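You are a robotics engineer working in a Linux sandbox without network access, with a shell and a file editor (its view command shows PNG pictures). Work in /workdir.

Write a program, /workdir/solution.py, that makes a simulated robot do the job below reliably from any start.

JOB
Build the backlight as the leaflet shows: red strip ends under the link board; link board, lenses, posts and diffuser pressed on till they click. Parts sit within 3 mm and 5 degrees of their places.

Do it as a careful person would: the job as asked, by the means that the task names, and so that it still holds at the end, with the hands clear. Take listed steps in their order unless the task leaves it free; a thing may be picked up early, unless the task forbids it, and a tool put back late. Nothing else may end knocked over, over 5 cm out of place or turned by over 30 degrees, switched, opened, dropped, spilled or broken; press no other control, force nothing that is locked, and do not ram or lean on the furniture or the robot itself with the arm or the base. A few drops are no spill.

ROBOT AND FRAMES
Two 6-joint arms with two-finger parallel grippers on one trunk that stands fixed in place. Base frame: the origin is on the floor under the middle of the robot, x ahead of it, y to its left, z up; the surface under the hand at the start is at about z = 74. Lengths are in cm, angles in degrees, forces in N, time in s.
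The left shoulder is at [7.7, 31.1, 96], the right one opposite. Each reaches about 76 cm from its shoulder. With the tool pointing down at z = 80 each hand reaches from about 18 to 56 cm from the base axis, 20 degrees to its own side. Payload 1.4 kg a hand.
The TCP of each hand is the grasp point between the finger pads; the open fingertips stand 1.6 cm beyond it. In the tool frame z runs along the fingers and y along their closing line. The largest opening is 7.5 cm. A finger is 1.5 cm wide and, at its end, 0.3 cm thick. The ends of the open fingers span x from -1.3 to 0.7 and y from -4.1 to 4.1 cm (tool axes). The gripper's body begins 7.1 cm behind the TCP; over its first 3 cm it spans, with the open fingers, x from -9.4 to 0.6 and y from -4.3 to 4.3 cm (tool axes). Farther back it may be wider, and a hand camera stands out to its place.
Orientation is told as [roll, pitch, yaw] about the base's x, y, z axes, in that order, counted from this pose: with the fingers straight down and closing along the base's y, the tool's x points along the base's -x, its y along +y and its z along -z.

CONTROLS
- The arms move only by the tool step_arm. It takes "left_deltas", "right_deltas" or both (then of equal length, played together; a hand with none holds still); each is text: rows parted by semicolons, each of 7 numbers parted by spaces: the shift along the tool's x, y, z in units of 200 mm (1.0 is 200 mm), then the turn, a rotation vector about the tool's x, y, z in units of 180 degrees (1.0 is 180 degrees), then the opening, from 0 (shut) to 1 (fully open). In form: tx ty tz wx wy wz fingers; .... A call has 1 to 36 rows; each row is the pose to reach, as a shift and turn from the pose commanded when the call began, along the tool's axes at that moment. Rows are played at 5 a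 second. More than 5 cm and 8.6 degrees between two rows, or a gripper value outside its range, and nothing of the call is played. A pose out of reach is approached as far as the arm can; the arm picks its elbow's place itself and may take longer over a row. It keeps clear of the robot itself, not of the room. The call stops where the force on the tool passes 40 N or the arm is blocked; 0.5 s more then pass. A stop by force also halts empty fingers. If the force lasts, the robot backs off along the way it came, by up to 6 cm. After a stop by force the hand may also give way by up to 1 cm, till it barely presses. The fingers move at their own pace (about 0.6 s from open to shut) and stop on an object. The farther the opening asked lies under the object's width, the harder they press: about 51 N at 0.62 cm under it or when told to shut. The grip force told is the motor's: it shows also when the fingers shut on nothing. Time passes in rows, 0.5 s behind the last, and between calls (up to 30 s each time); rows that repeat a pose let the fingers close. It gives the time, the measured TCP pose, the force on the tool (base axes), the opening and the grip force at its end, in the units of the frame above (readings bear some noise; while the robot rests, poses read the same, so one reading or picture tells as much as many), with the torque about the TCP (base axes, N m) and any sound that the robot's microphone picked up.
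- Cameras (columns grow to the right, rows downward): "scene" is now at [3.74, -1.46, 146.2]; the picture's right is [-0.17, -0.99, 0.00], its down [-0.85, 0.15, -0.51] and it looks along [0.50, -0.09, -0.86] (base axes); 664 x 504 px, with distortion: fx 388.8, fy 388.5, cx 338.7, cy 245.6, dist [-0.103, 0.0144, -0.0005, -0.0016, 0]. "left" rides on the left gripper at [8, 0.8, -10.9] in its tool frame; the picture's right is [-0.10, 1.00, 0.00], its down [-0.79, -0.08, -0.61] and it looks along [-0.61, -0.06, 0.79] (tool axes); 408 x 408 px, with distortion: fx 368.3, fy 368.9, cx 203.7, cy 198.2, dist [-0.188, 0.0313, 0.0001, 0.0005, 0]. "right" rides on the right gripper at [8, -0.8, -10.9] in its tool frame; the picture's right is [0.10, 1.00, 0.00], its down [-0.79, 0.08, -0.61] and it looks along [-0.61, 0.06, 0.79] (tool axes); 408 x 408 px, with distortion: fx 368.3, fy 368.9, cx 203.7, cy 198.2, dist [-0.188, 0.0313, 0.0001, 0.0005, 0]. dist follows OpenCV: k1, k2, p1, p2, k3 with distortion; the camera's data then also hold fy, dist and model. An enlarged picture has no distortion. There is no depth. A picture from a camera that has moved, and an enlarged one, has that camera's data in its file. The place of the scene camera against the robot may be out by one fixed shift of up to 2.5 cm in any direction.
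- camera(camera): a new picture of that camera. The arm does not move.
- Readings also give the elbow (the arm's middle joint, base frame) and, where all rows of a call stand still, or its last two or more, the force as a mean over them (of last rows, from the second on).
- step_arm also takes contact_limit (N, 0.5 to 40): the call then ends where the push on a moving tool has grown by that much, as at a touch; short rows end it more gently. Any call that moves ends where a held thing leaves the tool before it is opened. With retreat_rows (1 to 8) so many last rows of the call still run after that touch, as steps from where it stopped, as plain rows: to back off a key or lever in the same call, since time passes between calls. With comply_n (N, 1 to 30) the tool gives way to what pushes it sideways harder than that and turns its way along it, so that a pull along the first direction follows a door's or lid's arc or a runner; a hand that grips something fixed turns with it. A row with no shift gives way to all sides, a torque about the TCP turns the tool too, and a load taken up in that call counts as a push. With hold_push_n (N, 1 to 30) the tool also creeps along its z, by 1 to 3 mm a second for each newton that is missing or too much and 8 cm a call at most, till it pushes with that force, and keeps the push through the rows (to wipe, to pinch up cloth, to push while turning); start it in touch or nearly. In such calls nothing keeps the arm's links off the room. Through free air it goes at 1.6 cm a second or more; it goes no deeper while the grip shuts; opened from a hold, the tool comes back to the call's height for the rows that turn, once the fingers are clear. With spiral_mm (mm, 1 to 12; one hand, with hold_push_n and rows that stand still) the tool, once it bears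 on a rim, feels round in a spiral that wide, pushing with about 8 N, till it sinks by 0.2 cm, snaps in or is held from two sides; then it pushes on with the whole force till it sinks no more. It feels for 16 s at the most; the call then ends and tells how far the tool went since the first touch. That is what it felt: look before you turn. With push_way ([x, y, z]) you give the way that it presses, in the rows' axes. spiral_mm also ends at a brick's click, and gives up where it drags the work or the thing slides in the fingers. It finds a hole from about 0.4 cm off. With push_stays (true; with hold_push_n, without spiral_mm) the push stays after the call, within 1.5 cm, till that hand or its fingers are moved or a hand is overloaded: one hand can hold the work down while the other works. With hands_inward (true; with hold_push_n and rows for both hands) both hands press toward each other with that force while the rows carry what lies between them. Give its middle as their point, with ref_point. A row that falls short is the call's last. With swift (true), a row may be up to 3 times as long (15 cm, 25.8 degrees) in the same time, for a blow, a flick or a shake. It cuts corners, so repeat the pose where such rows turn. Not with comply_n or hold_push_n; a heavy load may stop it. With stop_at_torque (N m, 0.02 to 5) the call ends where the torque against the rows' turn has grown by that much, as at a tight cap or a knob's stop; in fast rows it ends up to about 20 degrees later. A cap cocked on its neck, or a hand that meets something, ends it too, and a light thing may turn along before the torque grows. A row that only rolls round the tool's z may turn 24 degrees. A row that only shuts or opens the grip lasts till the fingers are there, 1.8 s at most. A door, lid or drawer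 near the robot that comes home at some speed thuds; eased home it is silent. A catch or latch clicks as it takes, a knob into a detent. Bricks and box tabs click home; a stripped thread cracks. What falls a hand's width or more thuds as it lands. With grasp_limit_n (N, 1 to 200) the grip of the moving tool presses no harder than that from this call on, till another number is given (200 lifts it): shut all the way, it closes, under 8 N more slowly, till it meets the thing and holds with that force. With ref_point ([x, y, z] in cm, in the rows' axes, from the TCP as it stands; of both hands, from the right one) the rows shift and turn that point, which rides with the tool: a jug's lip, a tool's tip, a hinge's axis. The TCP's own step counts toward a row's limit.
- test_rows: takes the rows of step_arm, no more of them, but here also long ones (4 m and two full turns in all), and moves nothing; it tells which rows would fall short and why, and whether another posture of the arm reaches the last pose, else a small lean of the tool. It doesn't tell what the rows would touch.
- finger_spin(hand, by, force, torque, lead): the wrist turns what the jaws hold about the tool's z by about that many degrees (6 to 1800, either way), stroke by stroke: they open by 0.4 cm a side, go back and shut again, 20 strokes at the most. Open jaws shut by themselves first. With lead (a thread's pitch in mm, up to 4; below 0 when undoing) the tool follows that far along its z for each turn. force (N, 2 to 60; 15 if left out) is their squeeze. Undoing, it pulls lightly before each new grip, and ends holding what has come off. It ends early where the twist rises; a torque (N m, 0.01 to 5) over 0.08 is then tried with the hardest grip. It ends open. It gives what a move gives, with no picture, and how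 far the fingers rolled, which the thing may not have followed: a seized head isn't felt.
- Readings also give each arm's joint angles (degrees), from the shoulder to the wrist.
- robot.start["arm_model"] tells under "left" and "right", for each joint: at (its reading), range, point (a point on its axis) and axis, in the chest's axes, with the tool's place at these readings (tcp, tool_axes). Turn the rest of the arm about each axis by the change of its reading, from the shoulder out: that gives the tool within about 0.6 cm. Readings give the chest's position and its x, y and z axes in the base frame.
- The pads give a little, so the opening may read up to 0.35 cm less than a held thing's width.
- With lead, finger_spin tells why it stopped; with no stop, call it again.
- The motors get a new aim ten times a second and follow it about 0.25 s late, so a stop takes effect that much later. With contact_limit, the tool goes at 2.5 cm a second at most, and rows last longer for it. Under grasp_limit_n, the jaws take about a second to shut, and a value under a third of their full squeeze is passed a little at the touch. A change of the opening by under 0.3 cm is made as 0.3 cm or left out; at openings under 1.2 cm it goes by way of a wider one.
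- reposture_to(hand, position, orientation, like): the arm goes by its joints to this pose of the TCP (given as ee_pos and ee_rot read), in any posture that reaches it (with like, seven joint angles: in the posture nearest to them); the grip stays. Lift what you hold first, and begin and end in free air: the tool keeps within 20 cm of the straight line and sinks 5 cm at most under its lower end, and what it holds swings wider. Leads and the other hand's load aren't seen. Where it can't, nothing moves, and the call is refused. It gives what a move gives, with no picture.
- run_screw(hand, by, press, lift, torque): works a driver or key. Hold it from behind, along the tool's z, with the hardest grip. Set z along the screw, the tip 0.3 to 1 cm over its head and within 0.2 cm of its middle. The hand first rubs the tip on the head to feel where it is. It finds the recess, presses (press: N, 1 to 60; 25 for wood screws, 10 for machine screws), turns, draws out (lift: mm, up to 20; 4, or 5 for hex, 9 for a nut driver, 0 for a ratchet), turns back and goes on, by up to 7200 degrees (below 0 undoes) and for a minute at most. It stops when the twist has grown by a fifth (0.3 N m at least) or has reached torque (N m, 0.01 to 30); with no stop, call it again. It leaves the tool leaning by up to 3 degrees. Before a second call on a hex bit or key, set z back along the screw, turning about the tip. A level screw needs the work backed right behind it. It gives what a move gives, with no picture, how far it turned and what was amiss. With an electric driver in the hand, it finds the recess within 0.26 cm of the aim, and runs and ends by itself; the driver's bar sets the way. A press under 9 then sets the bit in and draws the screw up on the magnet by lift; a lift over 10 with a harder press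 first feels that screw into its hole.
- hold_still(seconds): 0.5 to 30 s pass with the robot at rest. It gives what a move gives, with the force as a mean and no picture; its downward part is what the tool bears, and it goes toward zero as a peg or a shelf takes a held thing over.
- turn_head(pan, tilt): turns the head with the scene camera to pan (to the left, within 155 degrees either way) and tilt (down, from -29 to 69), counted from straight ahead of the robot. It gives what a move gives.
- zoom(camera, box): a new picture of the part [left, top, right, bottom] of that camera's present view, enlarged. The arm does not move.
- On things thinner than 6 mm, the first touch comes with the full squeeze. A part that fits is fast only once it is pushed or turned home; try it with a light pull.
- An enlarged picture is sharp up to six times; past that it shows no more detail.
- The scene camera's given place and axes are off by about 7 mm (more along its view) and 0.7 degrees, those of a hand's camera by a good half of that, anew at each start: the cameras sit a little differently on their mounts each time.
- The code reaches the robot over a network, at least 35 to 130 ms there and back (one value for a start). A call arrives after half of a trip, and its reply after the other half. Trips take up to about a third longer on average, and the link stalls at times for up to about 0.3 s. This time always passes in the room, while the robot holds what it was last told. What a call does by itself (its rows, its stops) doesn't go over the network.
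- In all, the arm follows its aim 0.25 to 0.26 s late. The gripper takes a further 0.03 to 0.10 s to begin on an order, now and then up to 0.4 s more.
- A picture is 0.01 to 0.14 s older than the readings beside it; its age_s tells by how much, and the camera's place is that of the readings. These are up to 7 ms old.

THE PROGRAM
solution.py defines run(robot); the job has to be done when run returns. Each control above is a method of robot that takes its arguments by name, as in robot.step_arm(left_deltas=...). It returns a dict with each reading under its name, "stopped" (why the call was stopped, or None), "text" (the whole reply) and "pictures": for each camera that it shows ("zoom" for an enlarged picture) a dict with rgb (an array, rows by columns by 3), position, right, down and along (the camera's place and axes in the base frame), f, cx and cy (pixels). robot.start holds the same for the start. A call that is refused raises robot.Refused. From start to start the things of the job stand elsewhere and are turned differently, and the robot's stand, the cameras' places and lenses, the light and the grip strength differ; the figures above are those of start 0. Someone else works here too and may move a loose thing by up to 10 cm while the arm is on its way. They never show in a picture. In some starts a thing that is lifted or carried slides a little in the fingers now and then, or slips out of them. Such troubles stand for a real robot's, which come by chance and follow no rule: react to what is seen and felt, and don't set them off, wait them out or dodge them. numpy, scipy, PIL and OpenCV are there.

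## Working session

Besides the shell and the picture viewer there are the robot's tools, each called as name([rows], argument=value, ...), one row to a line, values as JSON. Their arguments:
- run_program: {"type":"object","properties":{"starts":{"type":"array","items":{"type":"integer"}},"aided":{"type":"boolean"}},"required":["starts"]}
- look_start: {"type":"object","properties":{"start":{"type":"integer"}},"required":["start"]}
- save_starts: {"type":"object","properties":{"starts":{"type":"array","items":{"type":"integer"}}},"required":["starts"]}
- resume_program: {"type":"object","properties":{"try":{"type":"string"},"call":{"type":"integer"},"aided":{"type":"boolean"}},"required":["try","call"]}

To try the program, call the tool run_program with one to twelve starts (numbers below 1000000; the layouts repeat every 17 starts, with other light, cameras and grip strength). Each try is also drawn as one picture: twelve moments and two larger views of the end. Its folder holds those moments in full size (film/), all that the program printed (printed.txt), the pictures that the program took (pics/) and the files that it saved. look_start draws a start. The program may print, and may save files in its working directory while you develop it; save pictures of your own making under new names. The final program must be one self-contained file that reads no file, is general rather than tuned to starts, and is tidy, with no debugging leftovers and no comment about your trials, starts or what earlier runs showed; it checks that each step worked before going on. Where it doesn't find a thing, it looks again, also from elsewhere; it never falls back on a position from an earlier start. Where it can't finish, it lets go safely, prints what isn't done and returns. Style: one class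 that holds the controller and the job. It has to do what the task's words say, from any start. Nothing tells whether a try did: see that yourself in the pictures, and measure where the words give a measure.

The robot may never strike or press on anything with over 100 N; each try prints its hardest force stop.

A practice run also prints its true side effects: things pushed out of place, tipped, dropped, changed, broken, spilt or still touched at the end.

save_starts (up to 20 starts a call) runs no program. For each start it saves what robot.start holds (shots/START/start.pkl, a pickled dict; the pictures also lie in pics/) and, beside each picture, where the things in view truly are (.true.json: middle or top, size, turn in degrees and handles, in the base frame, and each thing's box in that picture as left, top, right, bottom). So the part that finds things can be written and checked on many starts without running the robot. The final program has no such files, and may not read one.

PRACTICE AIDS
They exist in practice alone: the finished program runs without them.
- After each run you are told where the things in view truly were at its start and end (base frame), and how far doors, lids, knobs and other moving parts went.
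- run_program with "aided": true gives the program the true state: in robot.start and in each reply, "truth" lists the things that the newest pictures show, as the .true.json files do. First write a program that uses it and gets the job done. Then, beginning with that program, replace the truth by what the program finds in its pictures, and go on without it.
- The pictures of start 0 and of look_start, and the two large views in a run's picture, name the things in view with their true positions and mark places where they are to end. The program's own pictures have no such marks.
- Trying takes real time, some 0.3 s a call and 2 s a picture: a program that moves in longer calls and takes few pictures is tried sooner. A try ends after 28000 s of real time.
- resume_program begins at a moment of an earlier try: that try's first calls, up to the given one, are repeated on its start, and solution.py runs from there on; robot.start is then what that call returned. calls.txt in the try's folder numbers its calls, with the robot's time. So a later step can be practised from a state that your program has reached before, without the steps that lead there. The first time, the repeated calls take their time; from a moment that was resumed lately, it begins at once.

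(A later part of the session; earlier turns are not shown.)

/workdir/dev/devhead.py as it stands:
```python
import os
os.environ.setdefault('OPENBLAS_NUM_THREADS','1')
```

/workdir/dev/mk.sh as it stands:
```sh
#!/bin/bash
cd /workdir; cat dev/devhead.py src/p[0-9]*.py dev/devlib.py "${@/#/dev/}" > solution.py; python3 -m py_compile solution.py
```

```bash
cd /workdir; cat src/p6*
```

```text
    # ------------------------------------------------------------ handling

    def lift(self, arm, height=APPROACH):
        self.glide(arm, shifted(self.where(arm), height * Z))

    def come_over(self, arm, thing, hold):
        """Travels to a point over a loose part and makes sure that the part still lies there."""
        before = self.where(thing)
        self.go(arm, shifted(before @ hold, APPROACH * Z))
        picture, seen = self.look_at(arm, thing)
        if seen or self.observe(picture, thing, ASTRAY, least=max(0.75 - 0.07 * self.mishaps, 0.5)) is not False:
            return
        self.forget(thing)
        self.rummage(arm, picture, before[:3, 3])
        self.up_to_date &= self.missing(thing.kind) <= 0
        raise RuntimeError(f"the {thing.kind} does not lie as it did")

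    def pick(self, grasp):
        arm, thing = grasp.arm, grasp.thing

        def goal(height=0.0):
            return shifted(self.where(thing) @ grasp.hold, height * Z)

        arm.opening = grasp.opening
        self.setbacks.append(goal())
        self.come_over(arm, thing, grasp.hold)
        if (clearance(self.heights(thing), goal(), hand_points(grasp.opening, grasp.width)) < -0.3
                or joint_margin(self.true_joints(arm, goal())) < 0.3):
            raise RuntimeError(f"the {thing.kind} needs another grasp")
        for height in (1.5, 0.6):
            self.glide(arm, goal(height))
            self.look_at(arm, thing, goal()[:3, 3])
        for _ in range(4):
            miss = twist_to(goal(), self.where(arm))
            if miss[2] < -0.1:
                self.glide(arm, goal(), 0.5, free=False)
            elif norm(miss[:2]) > 0.2 and not grasp.thin:
                self.trim(arm, goal()[:3, 3], miss * (1, 1, 0, 0, 0, 0))
        self.log("at grasp", twist_to(goal(), self.where(arm)))
        if twist_to(goal(), self.where(arm))[2] < -0.6:
            raise RuntimeError(f"something keeps the fingers from the {thing.kind}")
        if grasp.thin:
            self.push(arm, 3)
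        if thing.kind in ROUND:    # its size in a close view tells how far off it is
            self.look_at(arm, thing, carry(self.where(thing), SHAPES[thing.kind].middle), 55)
        offset = twist_to(inverse(self.where(arm)) @ goal(), np.eye(4))
        self.up_to_date, was_up_to_date = False, self.up_to_date
        width = self.grip(arm, 0)
        self.log("width", width, offset)
        if not -0.36 < width - grasp.width < 0.15:
            raise RuntimeError(f"the fingers missed the {thing.kind}")
        # The pads centre the part and turn it square; in their own plane it stays as it lay.
        held = nudged(np.eye(4), offset * (1, 0, 1, 0, 1, 0)) @ inverse(grasp.hold)
        self.reattach(thing, arm, self.where(arm) @ held, [0.1, 0.05, 0.1, 1.5, 1.5, 1])
        arm.grasp, self.up_to_date = grasp, was_up_to_date
        self.lift(arm)
        self.check_hold(arm, self.snap(arm, None if SHAPES[thing.kind].radius > 6 else self.where(arm)[:3, 3]))
        self.setbacks.pop()

    def check_hold(self, arm, picture):
        """Sees how the held part sits in the fingers, for it may have slid."""
        grasp = arm.grasp
        if self.reply[arm.hand + "_width"] < grasp.width - 0.5:
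            raise RuntimeError(f"the {grasp.thing.kind} has left the fingers")
        fits = [self.compare(picture, grasp.thing, doubt) for doubt in (CREPT, SLID)]
        fits = [fit for fit in fits if fit and fit.count >= 24 and fit.share > 0.5]
        if fits:
            self.absorb(max(fits, key=lambda fit: fit.share - 0.06 * (fit is not fits[0])))
        self.log("hold", [(round(fit.share, 2), fit.count, round(fit.surprise)) for fit in fits],
                 twist_to(grasp.thing.local @ grasp.hold, np.eye(4)))
        grasp.hold = inverse(grasp.thing.local)
        return bool(fits)

    def let_go(self, arm, gap):
        self.grip(arm, self.reply[arm.hand + "_width"] + gap)
        arm.grasp = None

    def put_down(self, arm, plan):
        """Sets the held part down on the way to its seat."""
        thing, carried = arm.grasp.thing, plan.tool @ arm.grasp.thing.local

        def goal(height):
            return shifted(carried @ inverse(thing.local), height * Z)

        self.detour += DETOUR
        self.go(arm, goal(APPROACH))
        picture = self.snap(arm)
        self.check_hold(arm, picture)
        self.take_in(picture, thing)
        if angle(goal(0)[:3, 2], plan.tool[:3, 2]) > 5:
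            raise RuntimeError(f"the {thing.kind} has turned in the fingers")
        self.glide(arm, goal(0.6))
        self.glide(arm, goal(0), 0.5, free=False)
        self.push(arm, 2.5, rows=2)
        self.push(arm, 0, rows=1)
        miss = twist_to(self.where(thing), carried)
        self.log("put", miss)
        self.let_go(arm, 0.9)
        self.reattach(thing, None, nudged(plan.rest, miss * (1, 1, 0, 0, 0, 1)), [0.2, 0.2, 0.03, 0.7, 0.7, 4])
        self.tie(thing, arm)
        self.lift(arm)
        self.come_over(arm, thing, inverse(self.where(thing)) @ shifted(self.where(arm), -APPROACH * Z))

    def drag(self, plan):
        """Slides a part with the closed fingertips, resting lightly on it or just behind it."""
        arm, thing = plan.arm, plan.thing
        arm.opening = 0.0
        self.come_over(arm, thing, plan.hold)
        self.glide(arm, shifted(self.where(thing) @ plan.hold, Z))
        self.look_at(arm, thing, self.where(thing)[:3, 3])
        start = self.where(thing) @ plan.hold
        self.setbacks.append(start)
        self.forget(thing)
        self.up_to_date = False
        self.glide(arm, start, 0.5, free=False)
        self.push(arm, 2)
        load = self.loaded(arm, 2)
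        path = [self.motor_joints(arm, shifted(start, length * plan.way)) + load for length in np.linspace(1, DRAG + 1, 6)]
        self.play(arm, self.rows_along(arm, path, 0.15))
        self.lift(arm)

    def press(self, arm, hardest):
        """Presses down, harder and harder, till something clicks. Tells whether it did."""
        before, force = self.clicks, 8.0
        while True:
            self.attempt(self.push, arm, force)
            felt = norm(self.reply[arm.hand + "_ft_force"])
            self.log("push", force, self.reply[arm.hand + "_ft_force"], self.clicks - before)
            harder = min(force + 6, hardest, force * 38 / max(felt, 1))
            if self.clicks > before or harder < force + 1:
                break
            force = harder
        self.attempt(self.push, arm, 0.5, 2)
        return self.clicks > before

    def look_at_seat(self, arm, near):
        """Sees the held part and the pan in one picture, and makes sure that the pan has not been moved."""
        thing = arm.grasp.thing
        point = carry(self.where(arm), 1.5 * Z) if near and SHAPES[thing.kind].radius < 6 else None
        picture = self.snap(arm, point, 110)
        self.check_hold(arm, picture)
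        fits = [self.compare(picture, node) for node in self.things() if self.pan in (node, node.parent)]
        fits = [fit for fit in fits if fit and fit.count >= 24]
        self.log("seat", [(fit.node.kind, round(fit.share, 2), fit.count, round(fit.surprise)) for fit in fits])
        if not near and fits and sum(fit.share * fit.count for fit in fits) < 0.5 * sum(fit.count for fit in fits):
            self.up_to_date = False
            raise RuntimeError("the pan is not where it was")
        for fit in fits:
            self.observe(picture, fit.node, least=0.52)
        if thing.kind == "diffuser":
            self.observe(self.view_of_pan(), thing, least=0.55)

    def view_of_pan(self):
        """An enlarged picture of the pan from the scene camera."""
        lens = prepare(self.robot.start["pictures"]["scene"])
        pixel = project(lens, carry(inverse(self.where(self.head)), self.where(self.pan)[:3, 3] + 3 * Z))
        box_ = [*(pixel - (125, 95)).astype(int).tolist(), *(pixel + (125, 95)).astype(int).tolist()]
        picture = prepare(self.call("zoom", camera="scene", box=box_)["pictures"]["zoom"])
        picture.camera, picture.turned = self.head, np.eye(4)
        return picture

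    def miss(self, thing, goal, where):
        """The twist that takes a part from a pose to its goal, and how far that moves the part's holes sideways."""
        twist = twist_to(goal, where) * (1, 1, 1, 1, 1, thing.kind not in ROUND)
        return twist, norm(twist[:2]) + np.radians(abs(twist[5])) * 0.6 * SHAPES[thing.kind].radius

    def line_up(self, arm, entry):
        """Brings the held part, by looking and trimming, to where the shoulder will lower it into its place."""
        thing = arm.grasp.thing
        for attempt in range(8):
            self.look_at_seat(arm, near=True)
            where = self.where(thing)
            height = where[2, 3] - entry()[2, 3]
            miss, aside = self.miss(thing, entry(), self.lowered(arm, where, height))
            self.log("miss", height, miss)
            slant = norm(miss[3:5]) / (1 + 0.15 * attempt)
            if not 0.15 < height < 0.9 or norm(miss[:2]) > 0.5 or slant > (1.1 if SHAPES[thing.kind].radius > 6 else 3):
                if height < 0.9:
                    self.lift(arm, 1.2)
                self.glide(arm, self.lowered(arm, entry(), -HOVER) @ inverse(thing.local))
            elif aside > 0.07 + 0.03 * attempt:
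                self.trim(arm, where[:3, 3], miss)
            else:
                return
        raise RuntimeError(f"the {thing.kind} can't be lined up")

    def ease_in(self, arm, place):
        """Lowers the held part by the shoulder alone; if it lands on top of its pins, slides it till it drops over them."""
        thing, clicks = arm.grasp.thing, self.clicks
        slide, drop = np.zeros(6), twist_to(self.where(thing), place())[2]
        for overshoot in (0.15, 0.3, 0.45, 0.6, 0):
            self.trim(arm, self.where(thing)[:3, 3], slide, drop + 0.27)
            self.log("down", twist_to(self.where(thing), place(0)))
            self.look_at_seat(arm, near=True)
            miss, aside = self.miss(thing, place(UNPRESSED[thing.kind]), self.where(thing))
            self.log("seen down", twist_to(self.where(thing), place(0)))
            if self.clicks > clicks or np.hypot(aside, min(miss[2], 0)) < (0.5 if thing.kind == "diffuser" else 0.22):
                return
            if aside > 0.8 or miss[2] < -0.8:    # something may lie in the way
                self.up_to_date = False
                break
            slide, drop = miss * (1 + overshoot / max(aside, 0.25)), 0
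        raise RuntimeError(f"the {thing.kind} came down beside its place")

    def install(self, arm, seat, turn):
        """Takes the held part to its seat, presses it home and lets go."""
        thing = arm.grasp.thing

        def place(height=ENTRY[seat.kind]):
            return shifted(self.where(self.pan) @ seat.local @ turn, height * Z)

        self.setbacks.append(place(0) @ inverse(thing.local))
        self.go(arm, place(APPROACH) @ inverse(thing.local))
        self.look_at_seat(arm, near=False)
        tool = place(0) @ inverse(thing.local)
        if (clearance(self.heights(), tool, hand_points(arm.grasp.width)) < -0.3
                or joint_margin(self.true_joints(arm, tool)) < 0.3):
            raise RuntimeError(f"the {thing.kind} has turned in the fingers")
        self.glide(arm, shifted(self.lowered(arm, place(), -HOVER), 0.9 * Z) @ inverse(thing.local))
        self.look_at_seat(arm, near=True)
        self.glide(arm, self.lowered(arm, place(), -HOVER) @ inverse(thing.local))
        self.line_up(arm, place)
        before = self.clicks
        self.ease_in(arm, place)
        if seat.kind in ("strip", "diffuser"):
            self.push(arm, PUSH[seat.kind])
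            self.log("pushed", twist_to(self.where(thing), place(0)))
            if twist_to(self.where(thing), place(0))[2] > 0.28 + 0.3 * (seat.kind == "diffuser"):
                raise RuntimeError(f"the {thing.kind} does not go down")
            self.push(arm, 0.5, rows=2)
        elif self.clicks == before and not self.press(arm, min(PUSH[seat.kind] + 2 * len(self.setbacks), 38)):
            raise RuntimeError(f"the {thing.kind} did not click")
        self.let_go(arm, 0.6)
        self.reattach(thing, self.pan, place(0), 0.02)
        self.loosen(self.pan, (0.03, 0.03, 0, 0, 0, 0.1))
        seat.thing = thing
        self.setbacks.pop()
        self.lift(arm)
        if seat.kind == "strip":
            self.check_seat(seat, self.snap(arm))

    def check_seat(self, seat, picture):
        """Measures how a part that does not click lies; one that is not down on its place counts as loose again."""
        thing = seat.thing
        home = thing.local
        self.take_in(picture, thing)
        seen = self.observe(picture, thing, (0.2, 0.2, 0.2, 2, 1, 1), least=0.55)
        ends = SHAPES[thing.kind].corners
        apart = norm(carry(thing.local, ends) - carry(home, ends)).max()
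        self.log("check", seen, apart, twist_to(thing.local, home))
        if seen is False or apart > (0.36 if seat.kind == "strip" else 0.6):
            seat.thing, self.up_to_date = None, bool(seen) and self.up_to_date
            self.reattach(thing, None, self.where(thing), [0.1, 0.1, 0.1, 1, 1, 1])
            raise RuntimeError(f"the {thing.kind} is not down on its place")
        self.reattach(thing, self.pan, self.where(self.pan) @ home, [0.04, 0.04, 0.03, 0.3, 0.1, 0.2])

    def press_on(self, spot):
        """Presses with closed fingertips on a spot, given in the pan's frame. Tells whether something clicked."""
        point, options = carry(self.where(self.pan), spot), []
        for arm, lean, roll in itertools.product(self.arms.values(), range(-10, 31, 5), range(-90, 91, 30)):
            axes = spin(heading(point - shoulder(arm.hand)) * Z) @ spin(-lean * Y) @ spin(roll * Z) @ DOWN
            tool = pose(point - FINGER_TIP * axes[:, 2], axes)
            options.append(Record(cost=self.visit_costs(arm, tool[None])[0] + abs(lean) / 10, arm=arm, tool=tool))
        best = min(options, key=lambda option: option.cost)
        if not np.isfinite(best.cost):
            return False
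        best.arm.opening = 0.0
        self.go(best.arm, shifted(best.tool, 2 * Z))
        self.grip(best.arm, 0, rows=2)
        self.glide(best.arm, best.tool, 0.4, free=False)
        clicked = self.press(best.arm, 38)
        self.lift(best.arm, 3)
        return clicked
```

```bash
cd /workdir/dev; export PYTHONPATH=$PYTHONPATH:.; bash mk.sh; cat d3.py; rm -f /tmp/surv_*; (timeout 500 python3 d3.py q 14:12,15,5,9 13:0,13,16,7 > /tmp/d3a.txt 2>&1 &) ; timeout 500 python3 d3.py q 12:11,14,2,4,6 8:1,8 9:3,10 > /tmp/d3b.txt 2>&1; sleep 5; cat /tmp/d3a.txt /tmp/d3b.txt
```

```text
from off import *
class Replay:
    """feeds stored tiles to survey()"""
    Refused=KeyError
    def __init__(s,start,tiles): s.start=start;s.tiles=list(tiles);s.k=0
    def zoom(s,**k): s.k+=1;return {'pictures':{'zoom':s.tiles[(s.k-1)%len(s.tiles)]}}
def load(run,s):
    if run==8:
        L=pickle.load(open(rundir(8,s)+'/log.pkl','rb'));L=[('start',{},L[0])]+L[1];i=[k for k,e in enumerate(L) if e[0]=='camera'][0];Z_=L[i+1:i+6]
    else:
        L=readlog(run,s);i=[k for k,e in enumerate(L) if e[0]=='zoom' and e[1].get('camera')=='scene'][0]-1;Z_=L[i+1:i+7]
    T={}
    for e in L[i:i+7]:
        for t in truth(e[2]): T[(t['name'],tuple(t['centre']))]=t
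    last=[e[2] for e in L[:i+1] if 'left_ee_pos' in e[2]][-1]
    st=L[0][2] if L[0][0]=='start' else pickle.load(open('/workdir/shots/%d/start.pkl'%(s%17),'rb'))
    d=Backlight(Replay(st,[e[2]['pictures']['zoom'] for e in Z_]));d.reply=last;d.park=lambda a:None
    for h,a in d.arms.items(): a.joints=solve_joints(h,d.read_tool(h))
    return d,list(T.values())
def check(d,T):
    T=[t for t in T if t['name'] in NAMES];pan=[t for t in T if 'pan' in t['name']][0]
    M=true_pose(pan)@inverse(d.where(d.pan));used=set();o=[]
    for n in d.things(*NAMES.values()):
        W=M@d.where(n);c=SHAPES[n.kind].corners;mid=carry(W,(c.min(0)+c.max(0))/2)
        k=int(np.argmin([norm(mid-t['centre'])+9*(NAMES[t['name']]!=n.kind) for t in T]));t=T[k];e=mid-t['centre'];tilt=angle(W[:3,2],Z);used.add(k)
        ax=angle(W[:3,2],true_pose(t)[:3,2]) if t['tilt'] in(0,90) and n.kind!='board' else abs(tilt-t['tilt'])
        if n.kind=='pan': continue
        if norm(e)>.6 or ax>5 or abs(e[2])>.15: o.append('%s %s err %s tilt %.0f/%d ax %.0f'%(n.kind,t['centre'],e,tilt,t['tilt'],ax))
    o+=['MISSING %s %s'%(t['name'],t['centre']) for k,t in enumerate(T) if k not in used]
    print('   ',{k:d.missing(k) for k in COUNT if d.missing(k)},'\n     '.join(o))
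if __name__=='__main__':
  for a in sys.argv[2:]:
    run_,ss=a.split(':')
    for s in map(int,ss.split(',')):
        d,T=load(int(run_),s)
        if sys.argv[1]=='v': d.log=lambda *a:print('     ',*map(fmt,a))
        t0=time.time();d.survey();print(s,'%.1fs'%(time.time()-t0));check(d,T)
12 10.7s
    {} post [54.9, 43.6, 75.2] err [0.45 0.08 0.01] tilt 90/90 ax 91
     post [53.1, 27.2, 75.2] err [0.29 0.08 0.01] tilt 90/90 ax 90
     post [56.5, 24.4, 75.2] err [ 0.21 -0.05  0.05] tilt 89/90 ax 91
15 10.7s
    {} 
5 9.7s
    {} post [36.1, 6.5, 74.6] err [-0.03  0.01 -0.21] tilt 92/90 ax 88
9 10.6s
    {} 
0 11.5s
    {} 
13 10.9s
    {} 
16 10.4s
    {'strip': 1} 
7 10.7s
    {} 
11 10.6s
    {} 
14 10.0s
    {} strip [30.2, 27.8, 75.1] err [-0.1   0.08 -0.08] tilt 10/4 ax 6
     post [40.7, 33.4, 75.2] err [-0.15  0.06  0.07] tilt 88/90 ax 66
2 10.7s
    {} strip [29.1, 30.5, 75.6] err [ 0.32  0.57 -0.04] tilt 4/6 ax 2
4 10.1s
    {} strip [34.6, 35.7, 75.6] err [ 0.35  0.2  -0.16] tilt 4/0 ax 4
6 10.2s
    {} strip [21.4, 28.3, 75.6] err [ 0.26  0.32 -0.11] tilt 0/6 ax 6
1 10.6s
    {} 
8 9.7s
    {} 
3 10.5s
    {} 
10 9.6s
    {} 
```

run_program(starts=[34,37,50,19,21,23,24,25,28,29,31,32], aided=true)

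```text
start 34: the program ran to its end; ended at 976 s after 719 calls; force stops 0; side effects: none; picture: runs/018_start34/film.png
truly, at the start (base frame, cm): backlight pan middle [42.7, -17.6, 75.6], turned -15.0 degrees; light strip middle [32.3, 11.0, 75.6], turned -90.0 degrees; light strip middle [37.7, 11.0, 75.6], turned -90.0 degrees; link board middle [70.8, 15.1, 74.5], turned 36.0 degrees; frosted lens middle [57.1, 23.9, 75.0], turned 65.0 degrees; frosted lens middle [37.7, 31.3, 74.5], turned -84.0 degrees; frosted lens middle [44.7, 30.5, 74.5], turned -111.0 degrees; frosted lens middle [33.2, -3.1, 74.5], turned 101.0 degrees; frosted lens middle [50.4, 14.7, 75.1], turned -47.0 degrees; frosted lens middle [65.1, 3.8, 74.5], turned -104.0 degrees; frosted lens middle [43.8, 14.0, 74.5], turned 173.0 degrees; frosted lens middle [61.7, -8.0, 74.5], turned 40.0 degrees; support post middle [36.4, 27.5, 74.6], turned -21.0 degrees; support post middle [50.2, 27.4, 74.6], turned -57.0 degrees; support post middle [43.4, 8.8, 74.6], turned 104.0 degrees; framed diffuser middle [43.4, -49.9, 75.0], turned -121.0 degrees
truly, at the end (base frame, cm): backlight pan middle [37.7, -25.2, 75.6], turned -1.0 degrees; light strip middle [37.7, -21.0, 75.4], turned -1.0 degrees; frosted lens middle [36.9, -21.0, 75.8], turned 164.0 degrees; support post middle [39.5, -25.3, 75.8], turned 30.0 degrees; framed diffuser middle [37.7, -25.2, 77.4], turned 179.0 degrees; strip rest middle [35.0, 11.0, 74.6], turned -90.0 degrees
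filled 15 t 975.7

start 37: the program ran to its end; ended at 983 s after 673 calls; force stops 0; side effects: none; picture: runs/018_start37/film.png
truly, at the start (base frame, cm): backlight pan middle [41.6, -15.7, 75.6], turned -122.0 degrees; light strip middle [20.8, 13.4, 75.1], turned 87.0 degrees; light strip middle [27.7, 16.0, 75.6], turned -90.0 degrees; link board middle [21.3, -13.4, 74.5], turned -23.0 degrees; frosted lens middle [49.6, 5.9, 75.1], turned -19.0 degrees; frosted lens middle [41.3, 33.8, 74.5], turned -28.0 degrees; frosted lens middle [45.3, 12.1, 75.1], turned 62.0 degrees; frosted lens middle [61.1, 15.6, 74.5], turned 55.0 degrees; frosted lens middle [43.8, 19.0, 75.1], turned -133.0 degrees; frosted lens middle [33.6, 32.4, 74.5], turned 12.0 degrees; frosted lens middle [54.6, 18.9, 74.5], turned 58.0 degrees; support post middle [41.5, 11.4, 75.2], turned 162.0 degrees; support post middle [51.7, 31.2, 74.6], turned 175.0 degrees; framed diffuser middle [39.7, -54.3, 75.0], turned 102.0 degrees; strip rest middle [25.0, 16.0, 74.6], turned -90.0 degrees; parts board middle [42.5, 16.0, 74.3], turned -90.0 degrees
truly, at the end (base frame, cm): backlight pan middle [41.4, -15.8, 75.6], turned -122.0 degrees; light strip middle [37.9, -13.5, 75.4], turned -122.0 degrees; light strip middle [45.0, -18.0, 75.4], turned -122.0 degrees; link board middle [47.1, -6.7, 76.3], turned 58.0 degrees; frosted lens middle [48.2, -13.0, 75.8], turned -40.0 degrees; frosted lens middle [41.1, -8.5, 75.8], turned -73.0 degrees; frosted lens middle [45.4, -17.4, 75.8], turned 28.0 degrees; frosted lens middle [32.8, -21.7, 75.8], turned 11.0 degrees; frosted lens middle [42.6, -21.7, 75.8], turned -168.0 degrees; frosted lens middle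 [38.3, -12.9, 75.8], turned -136.0 degrees; support post middle [44.1, -11.6, 75.8], turned 99.0 degrees; support post middle [36.8, -23.1, 75.8], turned 63.0 degrees; support post middle [40.4, -17.3, 75.8], turned 108.0 degrees; framed diffuser middle [41.4, -15.8, 77.4], turned -122.0 degrees; strip rest middle [25.0, 16.0, 74.6], turned -90.0 degrees; parts board middle [42.5, 16.0, 74.3], turned -90.0 degrees
filled 15 t 982.8

start 50: the program ran to its end; ended at 1053 s after 779 calls; force stops 0; side effects: none; picture: runs/018_start50/film.png
truly, at the start (base frame, cm): backlight pan middle [30.7, -21.2, 75.6], turned 158.0 degrees; light strip middle [23.0, 15.8, 75.6], turned -91.0 degrees; link board middle [28.3, 10.3, 74.5], turned -5.0 degrees; frosted lens middle [54.2, 33.8, 74.5], turned -91.0 degrees; frosted lens middle [54.7, 18.4, 74.5], turned -149.0 degrees; frosted lens middle [49.3, 18.4, 74.5], turned -145.0 degrees; frosted lens middle [39.5, 21.4, 75.1], turned -20.0 degrees; frosted lens middle [46.6, -1.2, 74.5], turned -132.0 degrees; frosted lens middle [26.0, 38.3, 74.5], turned -64.0 degrees; frosted lens middle [60.0, 17.9, 74.5], turned -35.0 degrees; frosted lens middle [23.9, 1.7, 74.5], turned 176.0 degrees; support post middle [34.7, 4.9, 75.2], turned 40.0 degrees; support post middle [54.3, 5.3, 74.6], turned 127.0 degrees; support post middle [46.4, 32.6, 74.6], turned 71.0 degrees; framed diffuser middle [31.0, -57.1, 75.0], turned -126.0 degrees; leaflet middle [63.8, -21.6, 87.3], turned -90.0 degrees
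truly, at the end (base frame, cm): backlight pan middle [30.5, -20.9, 75.6], turned 158.0 degrees; light strip middle [32.1, -17.0, 75.4], turned 157.0 degrees; light strip middle [29.0, -24.8, 75.4], turned 158.0 degrees; link board middle [40.5, -25.0, 76.3], turned -22.0 degrees; frosted lens middle [32.8, -17.3, 75.8], turned 127.0 degrees; frosted lens middle [24.9, -23.1, 75.8], turned 154.0 degrees; frosted lens middle [28.0, -15.3, 75.8], turned -55.0 degrees; frosted lens middle [29.7, -25.1, 75.8], turned 176.0 degrees; support post middle [22.5, -17.7, 75.8], turned 33.0 degrees; support post middle [28.8, -20.2, 75.8], turned 2.0 degrees; framed diffuser middle [30.5, -20.9, 77.4], turned -22.0 degrees; strip rest middle [20.3, 15.8, 74.6], turned -91.0 degrees; parts board middle [37.3, 16.3, 74.3], turned -90.0 degrees
filled 15 t 1053.4

start 19: the program ran to its end; ended at 1499 s after 745 calls; force stops 0; side effects: none; picture: runs/018_start19/film.png
truly, at the start (base frame, cm): backlight pan middle [42.7, -14.2, 75.6], turned -95.0 degrees; light strip middle [25.1, -6.6, 74.4], turned 103.0 degrees; light strip middle [29.1, 30.5, 75.6], turned -81.0 degrees; link board middle [70.6, 16.6, 74.5], turned 96.0 degrees; frosted lens middle [54.6, 12.8, 75.1], turned -127.0 degrees; frosted lens middle [21.1, 15.7, 74.5], turned -80.0 degrees; frosted lens middle [53.6, 3.3, 74.5], turned 176.0 degrees; frosted lens middle [60.4, 17.8, 74.5], turned 51.0 degrees; frosted lens middle [37.5, 15.8, 74.5], turned 113.0 degrees; frosted lens middle [49.9, 3.7, 74.5], turned -6.0 degrees; frosted lens middle [67.1, 24.4, 74.5], turned -153.0 degrees; frosted lens middle [65.5, 36.7, 74.5], turned 152.0 degrees; support post middle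 [31.9, 6.1, 74.6], turned -52.0 degrees; support post middle [35.7, 40.9, 74.6], turned 113.0 degrees; support post middle [52.6, 39.4, 74.6], turned -73.0 degrees; framed diffuser middle [45.6, -53.3, 75.0], turned 152.0 degrees
truly, at the end (base frame, cm): backlight pan middle [43.1, -23.2, 75.6], turned -96.0 degrees; light strip middle [47.2, -23.7, 75.4], turned -96.0 degrees; light strip middle [38.9, -22.7, 75.4], turned -96.0 degrees; link board middle [44.3, -12.4, 76.3], turned 83.0 degrees; frosted lens middle [39.5, -16.8, 75.8], turned -102.0 degrees; frosted lens middle [46.1, -33.2, 75.8], turned -82.0 degrees; frosted lens middle [46.7, -28.0, 75.8], turned 174.0 degrees; frosted lens middle [39.0, -21.9, 75.8], turned 13.0 degrees; frosted lens middle [47.3, -22.9, 75.8], turned 64.0 degrees; frosted lens middle [47.9, -17.7, 75.8], turned -36.0 degrees; frosted lens middle [38.4, -27.1, 75.8], turned 92.0 degrees; frosted lens middle [37.0, -46.2, 75.5], turned 11.0 degrees; support post middle [31.9, 6.1, 74.6], turned -52.0 degrees; support post middle [35.7, 40.9, 74.6], turned 113.0 degrees; support post middle [52.6, 39.4, 74.6], turned -73.0 degrees; framed diffuser middle [45.6, -53.3, 75.0], turned 152.0 degrees
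filled 10 t 1499.4

start 21: the program ran to its end; ended at 880 s after 682 calls; force stops 0; side effects: none; picture: runs/018_start21/film.png
truly, at the start (base frame, cm): backlight pan middle [41.1, -9.6, 75.6], turned 92.0 degrees; light strip middle [34.6, 35.7, 75.6], turned -87.0 degrees; light strip middle [42.4, 25.2, 74.4], turned 95.0 degrees; link board middle [60.2, 2.5, 74.5], turned 88.0 degrees; frosted lens middle [55.7, 41.3, 74.5], turned 27.0 degrees; frosted lens middle [47.3, 45.3, 74.5], turned -82.0 degrees; frosted lens middle [54.6, 7.8, 74.5], turned 43.0 degrees; frosted lens middle [39.9, 8.7, 74.5], turned -152.0 degrees; frosted lens middle [64.6, 9.1, 74.5], turned -121.0 degrees; frosted lens middle [47.0, 17.5, 75.1], turned 179.0 degrees; frosted lens middle [30.5, 12.5, 74.5], turned 120.0 degrees; frosted lens middle [45.6, 9.8, 74.5], turned 164.0 degrees; support post middle [54.6, 31.1, 75.2], turned 6.0 degrees; support post middle [29.5, 7.5, 74.6], turned 137.0 degrees; support post middle [69.4, 33.3, 74.6], turned -94.0 degrees; framed diffuser middle [50.6, -38.0, 75.0], turned -8.0 degrees
truly, at the end (base frame, cm): backlight pan middle [36.4, -10.8, 75.6], turned 86.0 degrees; support post middle [37.1, -2.3, 75.8], turned 93.0 degrees; framed diffuser middle [36.4, -10.8, 77.4], turned 86.0 degrees; strip rest middle [34.1, 27.7, 74.6], turned -90.0 degrees; parts board middle [52.5, 25.9, 74.3], turned -90.0 degrees
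filled 15 t 880.2

start 23: the program ran to its end; ended at 774 s after 574 calls; force stops 0; side effects: none; picture: runs/018_start23/film.png
truly, at the start (base frame, cm): backlight pan middle [30.5, -11.7, 75.6], turned 83.0 degrees; light strip middle [21.4, 28.3, 75.6], turned -79.0 degrees; light strip middle [27.4, 17.9, 75.6], turned -93.0 degrees; link board middle [47.1, -5.9, 74.5], turned -21.0 degrees; frosted lens middle [46.3, 6.4, 74.5], turned 166.0 degrees; frosted lens middle [34.0, 34.5, 74.5], turned -87.0 degrees; frosted lens middle [44.2, 37.4, 74.5], turned 128.0 degrees; frosted lens middle [55.5, 35.5, 74.5], turned -146.0 degrees; frosted lens middle [49.8, 31.9, 75.1], turned 12.0 degrees; frosted lens middle [37.7, 40.9, 74.5], turned -165.0 degrees; frosted lens middle [33.5, 27.8, 74.5], turned 80.0 degrees; support post middle [32.9, 12.8, 74.6], turned 82.0 degrees; support post middle [43.7, 26.8, 75.2], turned -156.0 degrees; support post middle [40.0, 30.9, 75.2], turned -106.0 degrees; framed diffuser middle [48.8, -46.9, 75.0], turned 61.0 degrees; strip rest middle [24.7, 18.1, 74.6], turned -93.0 degrees
truly, at the end (base frame, cm): backlight pan middle [30.4, -11.7, 75.6], turned 83.0 degrees; light strip middle [34.5, -12.2, 75.4], turned 83.0 degrees; link board middle [29.0, -22.4, 76.3], turned -97.0 degrees; support post middle [31.4, -3.2, 75.8], turned 143.0 degrees; framed diffuser middle [30.4, -11.7, 77.4], turned 83.0 degrees; strip rest middle [24.7, 18.1, 74.6], turned -93.0 degrees; parts board middle [42.5, 21.0, 74.3], turned -90.0 degrees
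filled 15 t 773.9

start 24: the program ran to its end; ended at 891 s after 646 calls; force stops 0; side effects: none; picture: runs/018_start24/film.png
truly, at the start (base frame, cm): backlight pan middle [46.8, -10.6, 75.6], turned -80.0 degrees; light strip middle [25.3, 31.0, 74.9], turned 99.0 degrees; light strip middle [32.0, 24.3, 75.6], turned -97.0 degrees; link board middle [45.7, 26.9, 75.1], turned 23.0 degrees; frosted lens middle [58.4, 7.1, 74.5], turned 75.0 degrees; frosted lens middle [46.2, 17.9, 75.1], turned 36.0 degrees; frosted lens middle [55.8, 44.2, 74.5], turned 122.0 degrees; frosted lens middle [28.8, -9.2, 74.5], turned 160.0 degrees; frosted lens middle [46.3, 36.5, 74.5], turned 113.0 degrees; frosted lens middle [40.4, 38.3, 74.5], turned -176.0 degrees; frosted lens middle [71.1, 19.4, 74.5], turned -155.0 degrees; frosted lens middle [32.8, 5.2, 74.5], turned 167.0 degrees; support post middle [38.0, 18.9, 75.2], turned -94.0 degrees; support post middle [25.9, 0.1, 74.6], turned 11.0 degrees; support post middle [62.2, 32.7, 74.6], turned -83.0 degrees; framed diffuser middle [47.4, -45.3, 75.0], turned 85.0 degrees
truly, at the end (base frame, cm): backlight pan middle [46.7, -10.6, 75.6], turned -80.0 degrees; light strip middle [42.6, -11.4, 75.4], turned -80.0 degrees; link board middle [44.8, 0.0, 76.3], turned 100.0 degrees; frosted lens middle [41.6, -5.5, 75.8], turned 112.0 degrees; support post middle [45.8, -5.7, 75.8], turned -73.0 degrees; support post middle [48.1, -19.1, 75.8], turned 41.0 degrees; framed diffuser middle [46.7, -10.6, 77.4], turned 100.0 degrees; strip rest middle [29.3, 24.7, 74.6], turned -98.0 degrees; parts board middle [45.4, 20.4, 74.3], turned -94.0 degrees
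filled 15 t 891.0

start 25: the program ran to its end; ended at 1076 s after 709 calls; force stops 0; side effects: none; picture: runs/018_start25/film.png
truly, at the start (base frame, cm): backlight pan middle [46.5, -20.1, 75.6], turned 5.0 degrees; light strip middle [29.3, 15.8, 75.4], turned -91.0 degrees; light strip middle [23.8, 16.3, 74.9], turned -94.0 degrees; link board middle [51.0, 6.8, 75.1], turned 18.0 degrees; frosted lens middle [41.3, 19.7, 74.9], turned 10.0 degrees; frosted lens middle [49.0, 18.2, 75.1], turned 86.0 degrees; frosted lens middle [23.2, -16.4, 74.5], turned -60.0 degrees; frosted lens middle [49.4, 29.9, 74.5], turned -95.0 degrees; frosted lens middle [55.2, 18.1, 75.1], turned -116.0 degrees; frosted lens middle [35.4, 29.6, 74.5], turned -122.0 degrees; frosted lens middle [37.7, 12.8, 74.5], turned -11.0 degrees; frosted lens middle [42.1, 34.5, 74.5], turned 80.0 degrees; support post middle [57.4, 6.3, 74.7], turned 45.0 degrees; support post middle [62.9, 15.0, 74.6], turned 33.0 degrees; support post middle [68.1, 24.4, 74.6], turned -31.0 degrees; framed diffuser middle [53.1, -54.3, 75.0], turned -110.0 degrees
truly, at the end (base frame, cm): backlight pan middle [46.3, -20.0, 75.6], turned 5.0 degrees; light strip middle [46.0, -15.8, 75.4], turned 5.0 degrees; link board middle [35.6, -21.0, 76.3], turned 6.0 degrees; frosted lens middle [50.4, -15.4, 75.8], turned 1.0 degrees; frosted lens middle [40.0, -16.3, 75.8], turned -65.0 degrees; frosted lens middle [45.2, -15.9, 75.8], turned -57.0 degrees; support post middle [54.9, -19.3, 75.8], turned -17.0 degrees; framed diffuser middle [46.3, -20.0, 77.4], turned 5.0 degrees; strip rest middle [30.1, 11.0, 74.6], turned -90.0 degrees
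filled 15 t 1075.5

start 28: the program ran to its end; ended at 801 s after 589 calls; force stops 0; side effects: none; picture: runs/018_start28/film.png
truly, at the start (base frame, cm): backlight pan middle [40.4, -13.5, 75.6], turned -86.0 degrees; light strip middle [21.3, 9.4, 75.4], turned 78.0 degrees; light strip middle [28.2, 21.4, 75.6], turned -89.0 degrees; link board middle [21.9, -21.3, 74.5], turned 48.0 degrees; frosted lens middle [52.8, 5.8, 74.5], turned 149.0 degrees; frosted lens middle [34.9, 4.1, 74.5], turned 86.0 degrees; frosted lens middle [33.5, 15.7, 74.5], turned 70.0 degrees; frosted lens middle [49.8, 17.3, 75.1], turned -35.0 degrees; frosted lens middle [42.4, 40.2, 74.5], turned 48.0 degrees; frosted lens middle [53.2, -4.5, 74.5], turned 39.0 degrees; frosted lens middle [41.2, 25.0, 75.1], turned -135.0 degrees; frosted lens middle [32.3, 41.1, 74.5], turned -100.0 degrees; support post middle [61.7, 37.8, 74.6], turned 10.0 degrees; support post middle [36.5, 20.2, 75.2], turned 138.0 degrees; support post middle [54.3, 13.7, 74.6], turned -142.0 degrees; framed diffuser middle [43.9, -44.9, 75.0], turned -90.0 degrees
truly, at the end (base frame, cm): backlight pan middle [40.3, -13.6, 75.6], turned -86.0 degrees; light strip middle [36.1, -13.8, 75.4], turned -86.0 degrees; light strip middle [44.5, -13.2, 75.4], turned -86.0 degrees; link board middle [39.5, -2.8, 76.3], turned 94.0 degrees; frosted lens middle [45.2, -22.8, 75.8], turned 121.0 degrees; frosted lens middle [44.8, -17.6, 75.8], turned 61.0 degrees; frosted lens middle [36.1, -13.0, 75.8], turned -26.0 degrees; frosted lens middle [35.7, -7.8, 75.8], turned -179.0 degrees; support post middle [40.0, -8.6, 75.8], turned -68.0 degrees; support post middle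 [40.5, -15.4, 75.8], turned 143.0 degrees; support post middle [41.0, -22.1, 75.8], turned -106.0 degrees; framed diffuser middle [40.3, -13.6, 77.4], turned 94.0 degrees; strip rest middle [25.5, 21.4, 74.6], turned -89.0 degrees; parts board middle [42.5, 21.0, 74.3], turned -90.0 degrees
filled 15 t 800.9

start 29: the program ran to its end; ended at 942 s after 709 calls; force stops 0; side effects: none; picture: runs/018_start29/film.png
truly, at the start (base frame, cm): backlight pan middle [45.2, -0.9, 75.6], turned -96.0 degrees; light strip middle [31.6, 30.1, 75.6], turned -80.0 degrees; light strip middle [41.9, 33.5, 74.8], turned -115.0 degrees; link board middle [61.4, 16.3, 74.9], turned 43.0 degrees; frosted lens middle [37.5, 16.3, 74.5], turned -52.0 degrees; frosted lens middle [67.4, 30.3, 74.5], turned -34.0 degrees; frosted lens middle [42.7, 49.0, 74.5], turned 154.0 degrees; frosted lens middle [29.9, 7.6, 74.5], turned -68.0 degrees; frosted lens middle [74.1, 23.6, 74.5], turned 110.0 degrees; frosted lens middle [58.6, 8.8, 74.5], turned -26.0 degrees; frosted lens middle [57.0, 53.6, 74.5], turned -9.0 degrees; support post middle [56.5, 24.4, 75.2], turned -82.0 degrees; support post middle [54.9, 43.6, 75.2], turned 23.0 degrees; support post middle [53.1, 27.2, 75.2], turned 12.0 degrees; framed diffuser middle [46.0, -37.8, 75.0], turned 170.0 degrees; strip rest middle [34.2, 30.6, 74.6], turned -80.0 degrees
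truly, at the end (base frame, cm): backlight pan middle [45.0, -0.9, 75.6], turned -95.0 degrees; light strip middle [49.2, -1.2, 75.4], turned -95.0 degrees; light strip middle [40.9, -0.6, 75.4], turned -95.0 degrees; frosted lens middle [49.3, -0.4, 75.8], turned -74.0 degrees; frosted lens middle [40.9, 0.2, 75.8], turned -65.0 degrees; frosted lens middle [48.9, -5.6, 75.8], turned 98.0 degrees; frosted lens middle [40.0, -10.1, 75.8], turned 143.0 degrees; frosted lens middle [41.4, 5.4, 75.8], turned -36.0 degrees; support post middle [44.3, -9.5, 75.8], turned -43.0 degrees; support post middle [45.5, 4.1, 75.8], turned 113.0 degrees; support post middle [44.9, -2.7, 75.8], turned 98.0 degrees; framed diffuser middle [45.0, -0.9, 77.4], turned -95.0 degrees; strip rest middle [34.0, 30.6, 74.6], turned -81.0 degrees; parts board middle [51.8, 31.1, 74.3], turned -88.0 degrees
filled 15 t 942.4

start 31: the program ran to its end; ended at 722 s after 541 calls; force stops 0; side effects: none; picture: runs/018_start31/film.png
truly, at the start (base frame, cm): backlight pan middle [42.2, -15.2, 75.6], turned 21.0 degrees; light strip middle [30.2, 27.8, 75.1], turned -55.0 degrees; light strip middle [43.7, 47.7, 74.4], turned 152.0 degrees; link board middle [47.3, 10.7, 74.9], turned 38.0 degrees; frosted lens middle [53.7, 33.9, 75.1], turned 165.0 degrees; frosted lens middle [54.5, 1.5, 74.5], turned 43.0 degrees; frosted lens middle [26.9, 2.1, 74.5], turned -39.0 degrees; frosted lens middle [57.9, 30.7, 74.5], turned 67.0 degrees; frosted lens middle [47.2, 32.6, 75.1], turned 44.0 degrees; frosted lens middle [71.9, 23.2, 74.5], turned 36.0 degrees; frosted lens middle [53.8, 17.9, 75.1], turned 63.0 degrees; frosted lens middle [48.5, 25.4, 75.1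], turned 27.0 degrees; support post middle [34.1, 11.9, 74.6], turned -76.0 degrees; support post middle [55.6, 11.3, 74.6], turned 8.0 degrees; support post middle [40.7, 33.4, 75.2], turned -84.0 degrees; framed diffuser middle [46.8, -44.9, 75.0], turned -148.0 degrees
truly, at the end (base frame, cm): backlight pan middle [42.2, -15.4, 75.6], turned 21.0 degrees; light strip middle [43.7, -19.3, 75.4], turned 21.0 degrees; link board middle [32.1, -19.3, 76.3], turned 21.0 degrees; frosted lens middle [47.8, -17.7, 75.8], turned 108.0 degrees; frosted lens middle [49.6, -8.0, 75.8], turned 47.0 degrees; frosted lens middle [35.1, -13.6, 75.8], turned -28.0 degrees; frosted lens middle [38.1, -21.4, 75.8], turned 6.0 degrees; frosted lens middle [39.9, -11.7, 75.8], turned -8.0 degrees; frosted lens middle [52.6, -15.8, 75.8], turned 7.0 degrees; frosted lens middle [44.8, -9.9, 75.8], turned 28.0 degrees; frosted lens middle [42.9, -19.6, 75.8], turned -33.0 degrees; support post middle [43.9, -14.7, 75.8], turned -15.0 degrees; support post middle [37.5, -17.2, 75.8], turned 1.0 degrees; support post middle [50.2, -12.3, 75.8], turned 94.0 degrees; framed diffuser middle [42.2, -15.4, 77.4], turned -159.0 degrees; strip rest middle [30.0, 26.0, 74.6], turned -90.0 degrees
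filled 15 t 721.9

start 32: the program ran to its end; ended at 881 s after 645 calls; force stops 0; side effects: none; picture: runs/018_start32/film.png
truly, at the start (base frame, cm): backlight pan middle [42.4, -26.4, 75.6], turned -159.0 degrees; light strip middle [30.7, 12.0, 75.6], turned -84.0 degrees; light strip middle [36.0, 12.6, 75.6], turned -84.0 degrees; link board middle [60.7, 26.1, 74.9], turned 167.0 degrees; frosted lens middle [42.2, 17.5, 74.5], turned 80.0 degrees; frosted lens middle [51.6, -5.8, 74.5], turned -83.0 degrees; frosted lens middle [60.5, -16.4, 74.5], turned 86.0 degrees; frosted lens middle [46.0, -8.2, 74.5], turned 116.0 degrees; frosted lens middle [55.8, 23.2, 75.1], turned -170.0 degrees; frosted lens middle [54.2, 6.3, 75.1], turned -66.0 degrees; frosted lens middle [56.1, -5.3, 74.5], turned 27.0 degrees; frosted lens middle [31.7, -6.7, 74.5], turned -66.0 degrees; support post middle [44.6, 30.0, 74.6], turned 155.0 degrees; support post middle [65.1, 11.0, 74.6], turned -52.0 degrees; support post middle [36.4, -9.1, 74.6], turned -67.0 degrees; framed diffuser middle [64.7, -57.6, 75.0], turned -47.0 degrees
truly, at the end (base frame, cm): backlight pan middle [42.2, -26.4, 75.6], turned -160.0 degrees; light strip middle [43.6, -30.3, 75.4], turned -160.0 degrees; link board middle [52.3, -22.6, 76.3], turned 20.0 degrees; frosted lens middle [39.5, -31.9, 75.8], turned -107.0 degrees; frosted lens middle [44.4, -30.0, 75.8], turned 59.0 degrees; frosted lens middle [34.6, -33.7, 75.8], turned -11.0 degrees; frosted lens middle [49.2, -28.2, 75.8], turned -98.0 degrees; support post middle [34.1, -29.4, 75.8], turned 88.0 degrees; support post middle [40.5, -27.0, 75.8], turned -18.0 degrees; support post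 middle [46.9, -24.7, 75.8], turned 24.0 degrees; framed diffuser middle [42.2, -26.4, 77.4], turned 20.0 degrees; strip rest middle [33.3, 12.3, 74.6], turned -84.0 degrees
filled 15 t 880.5
```

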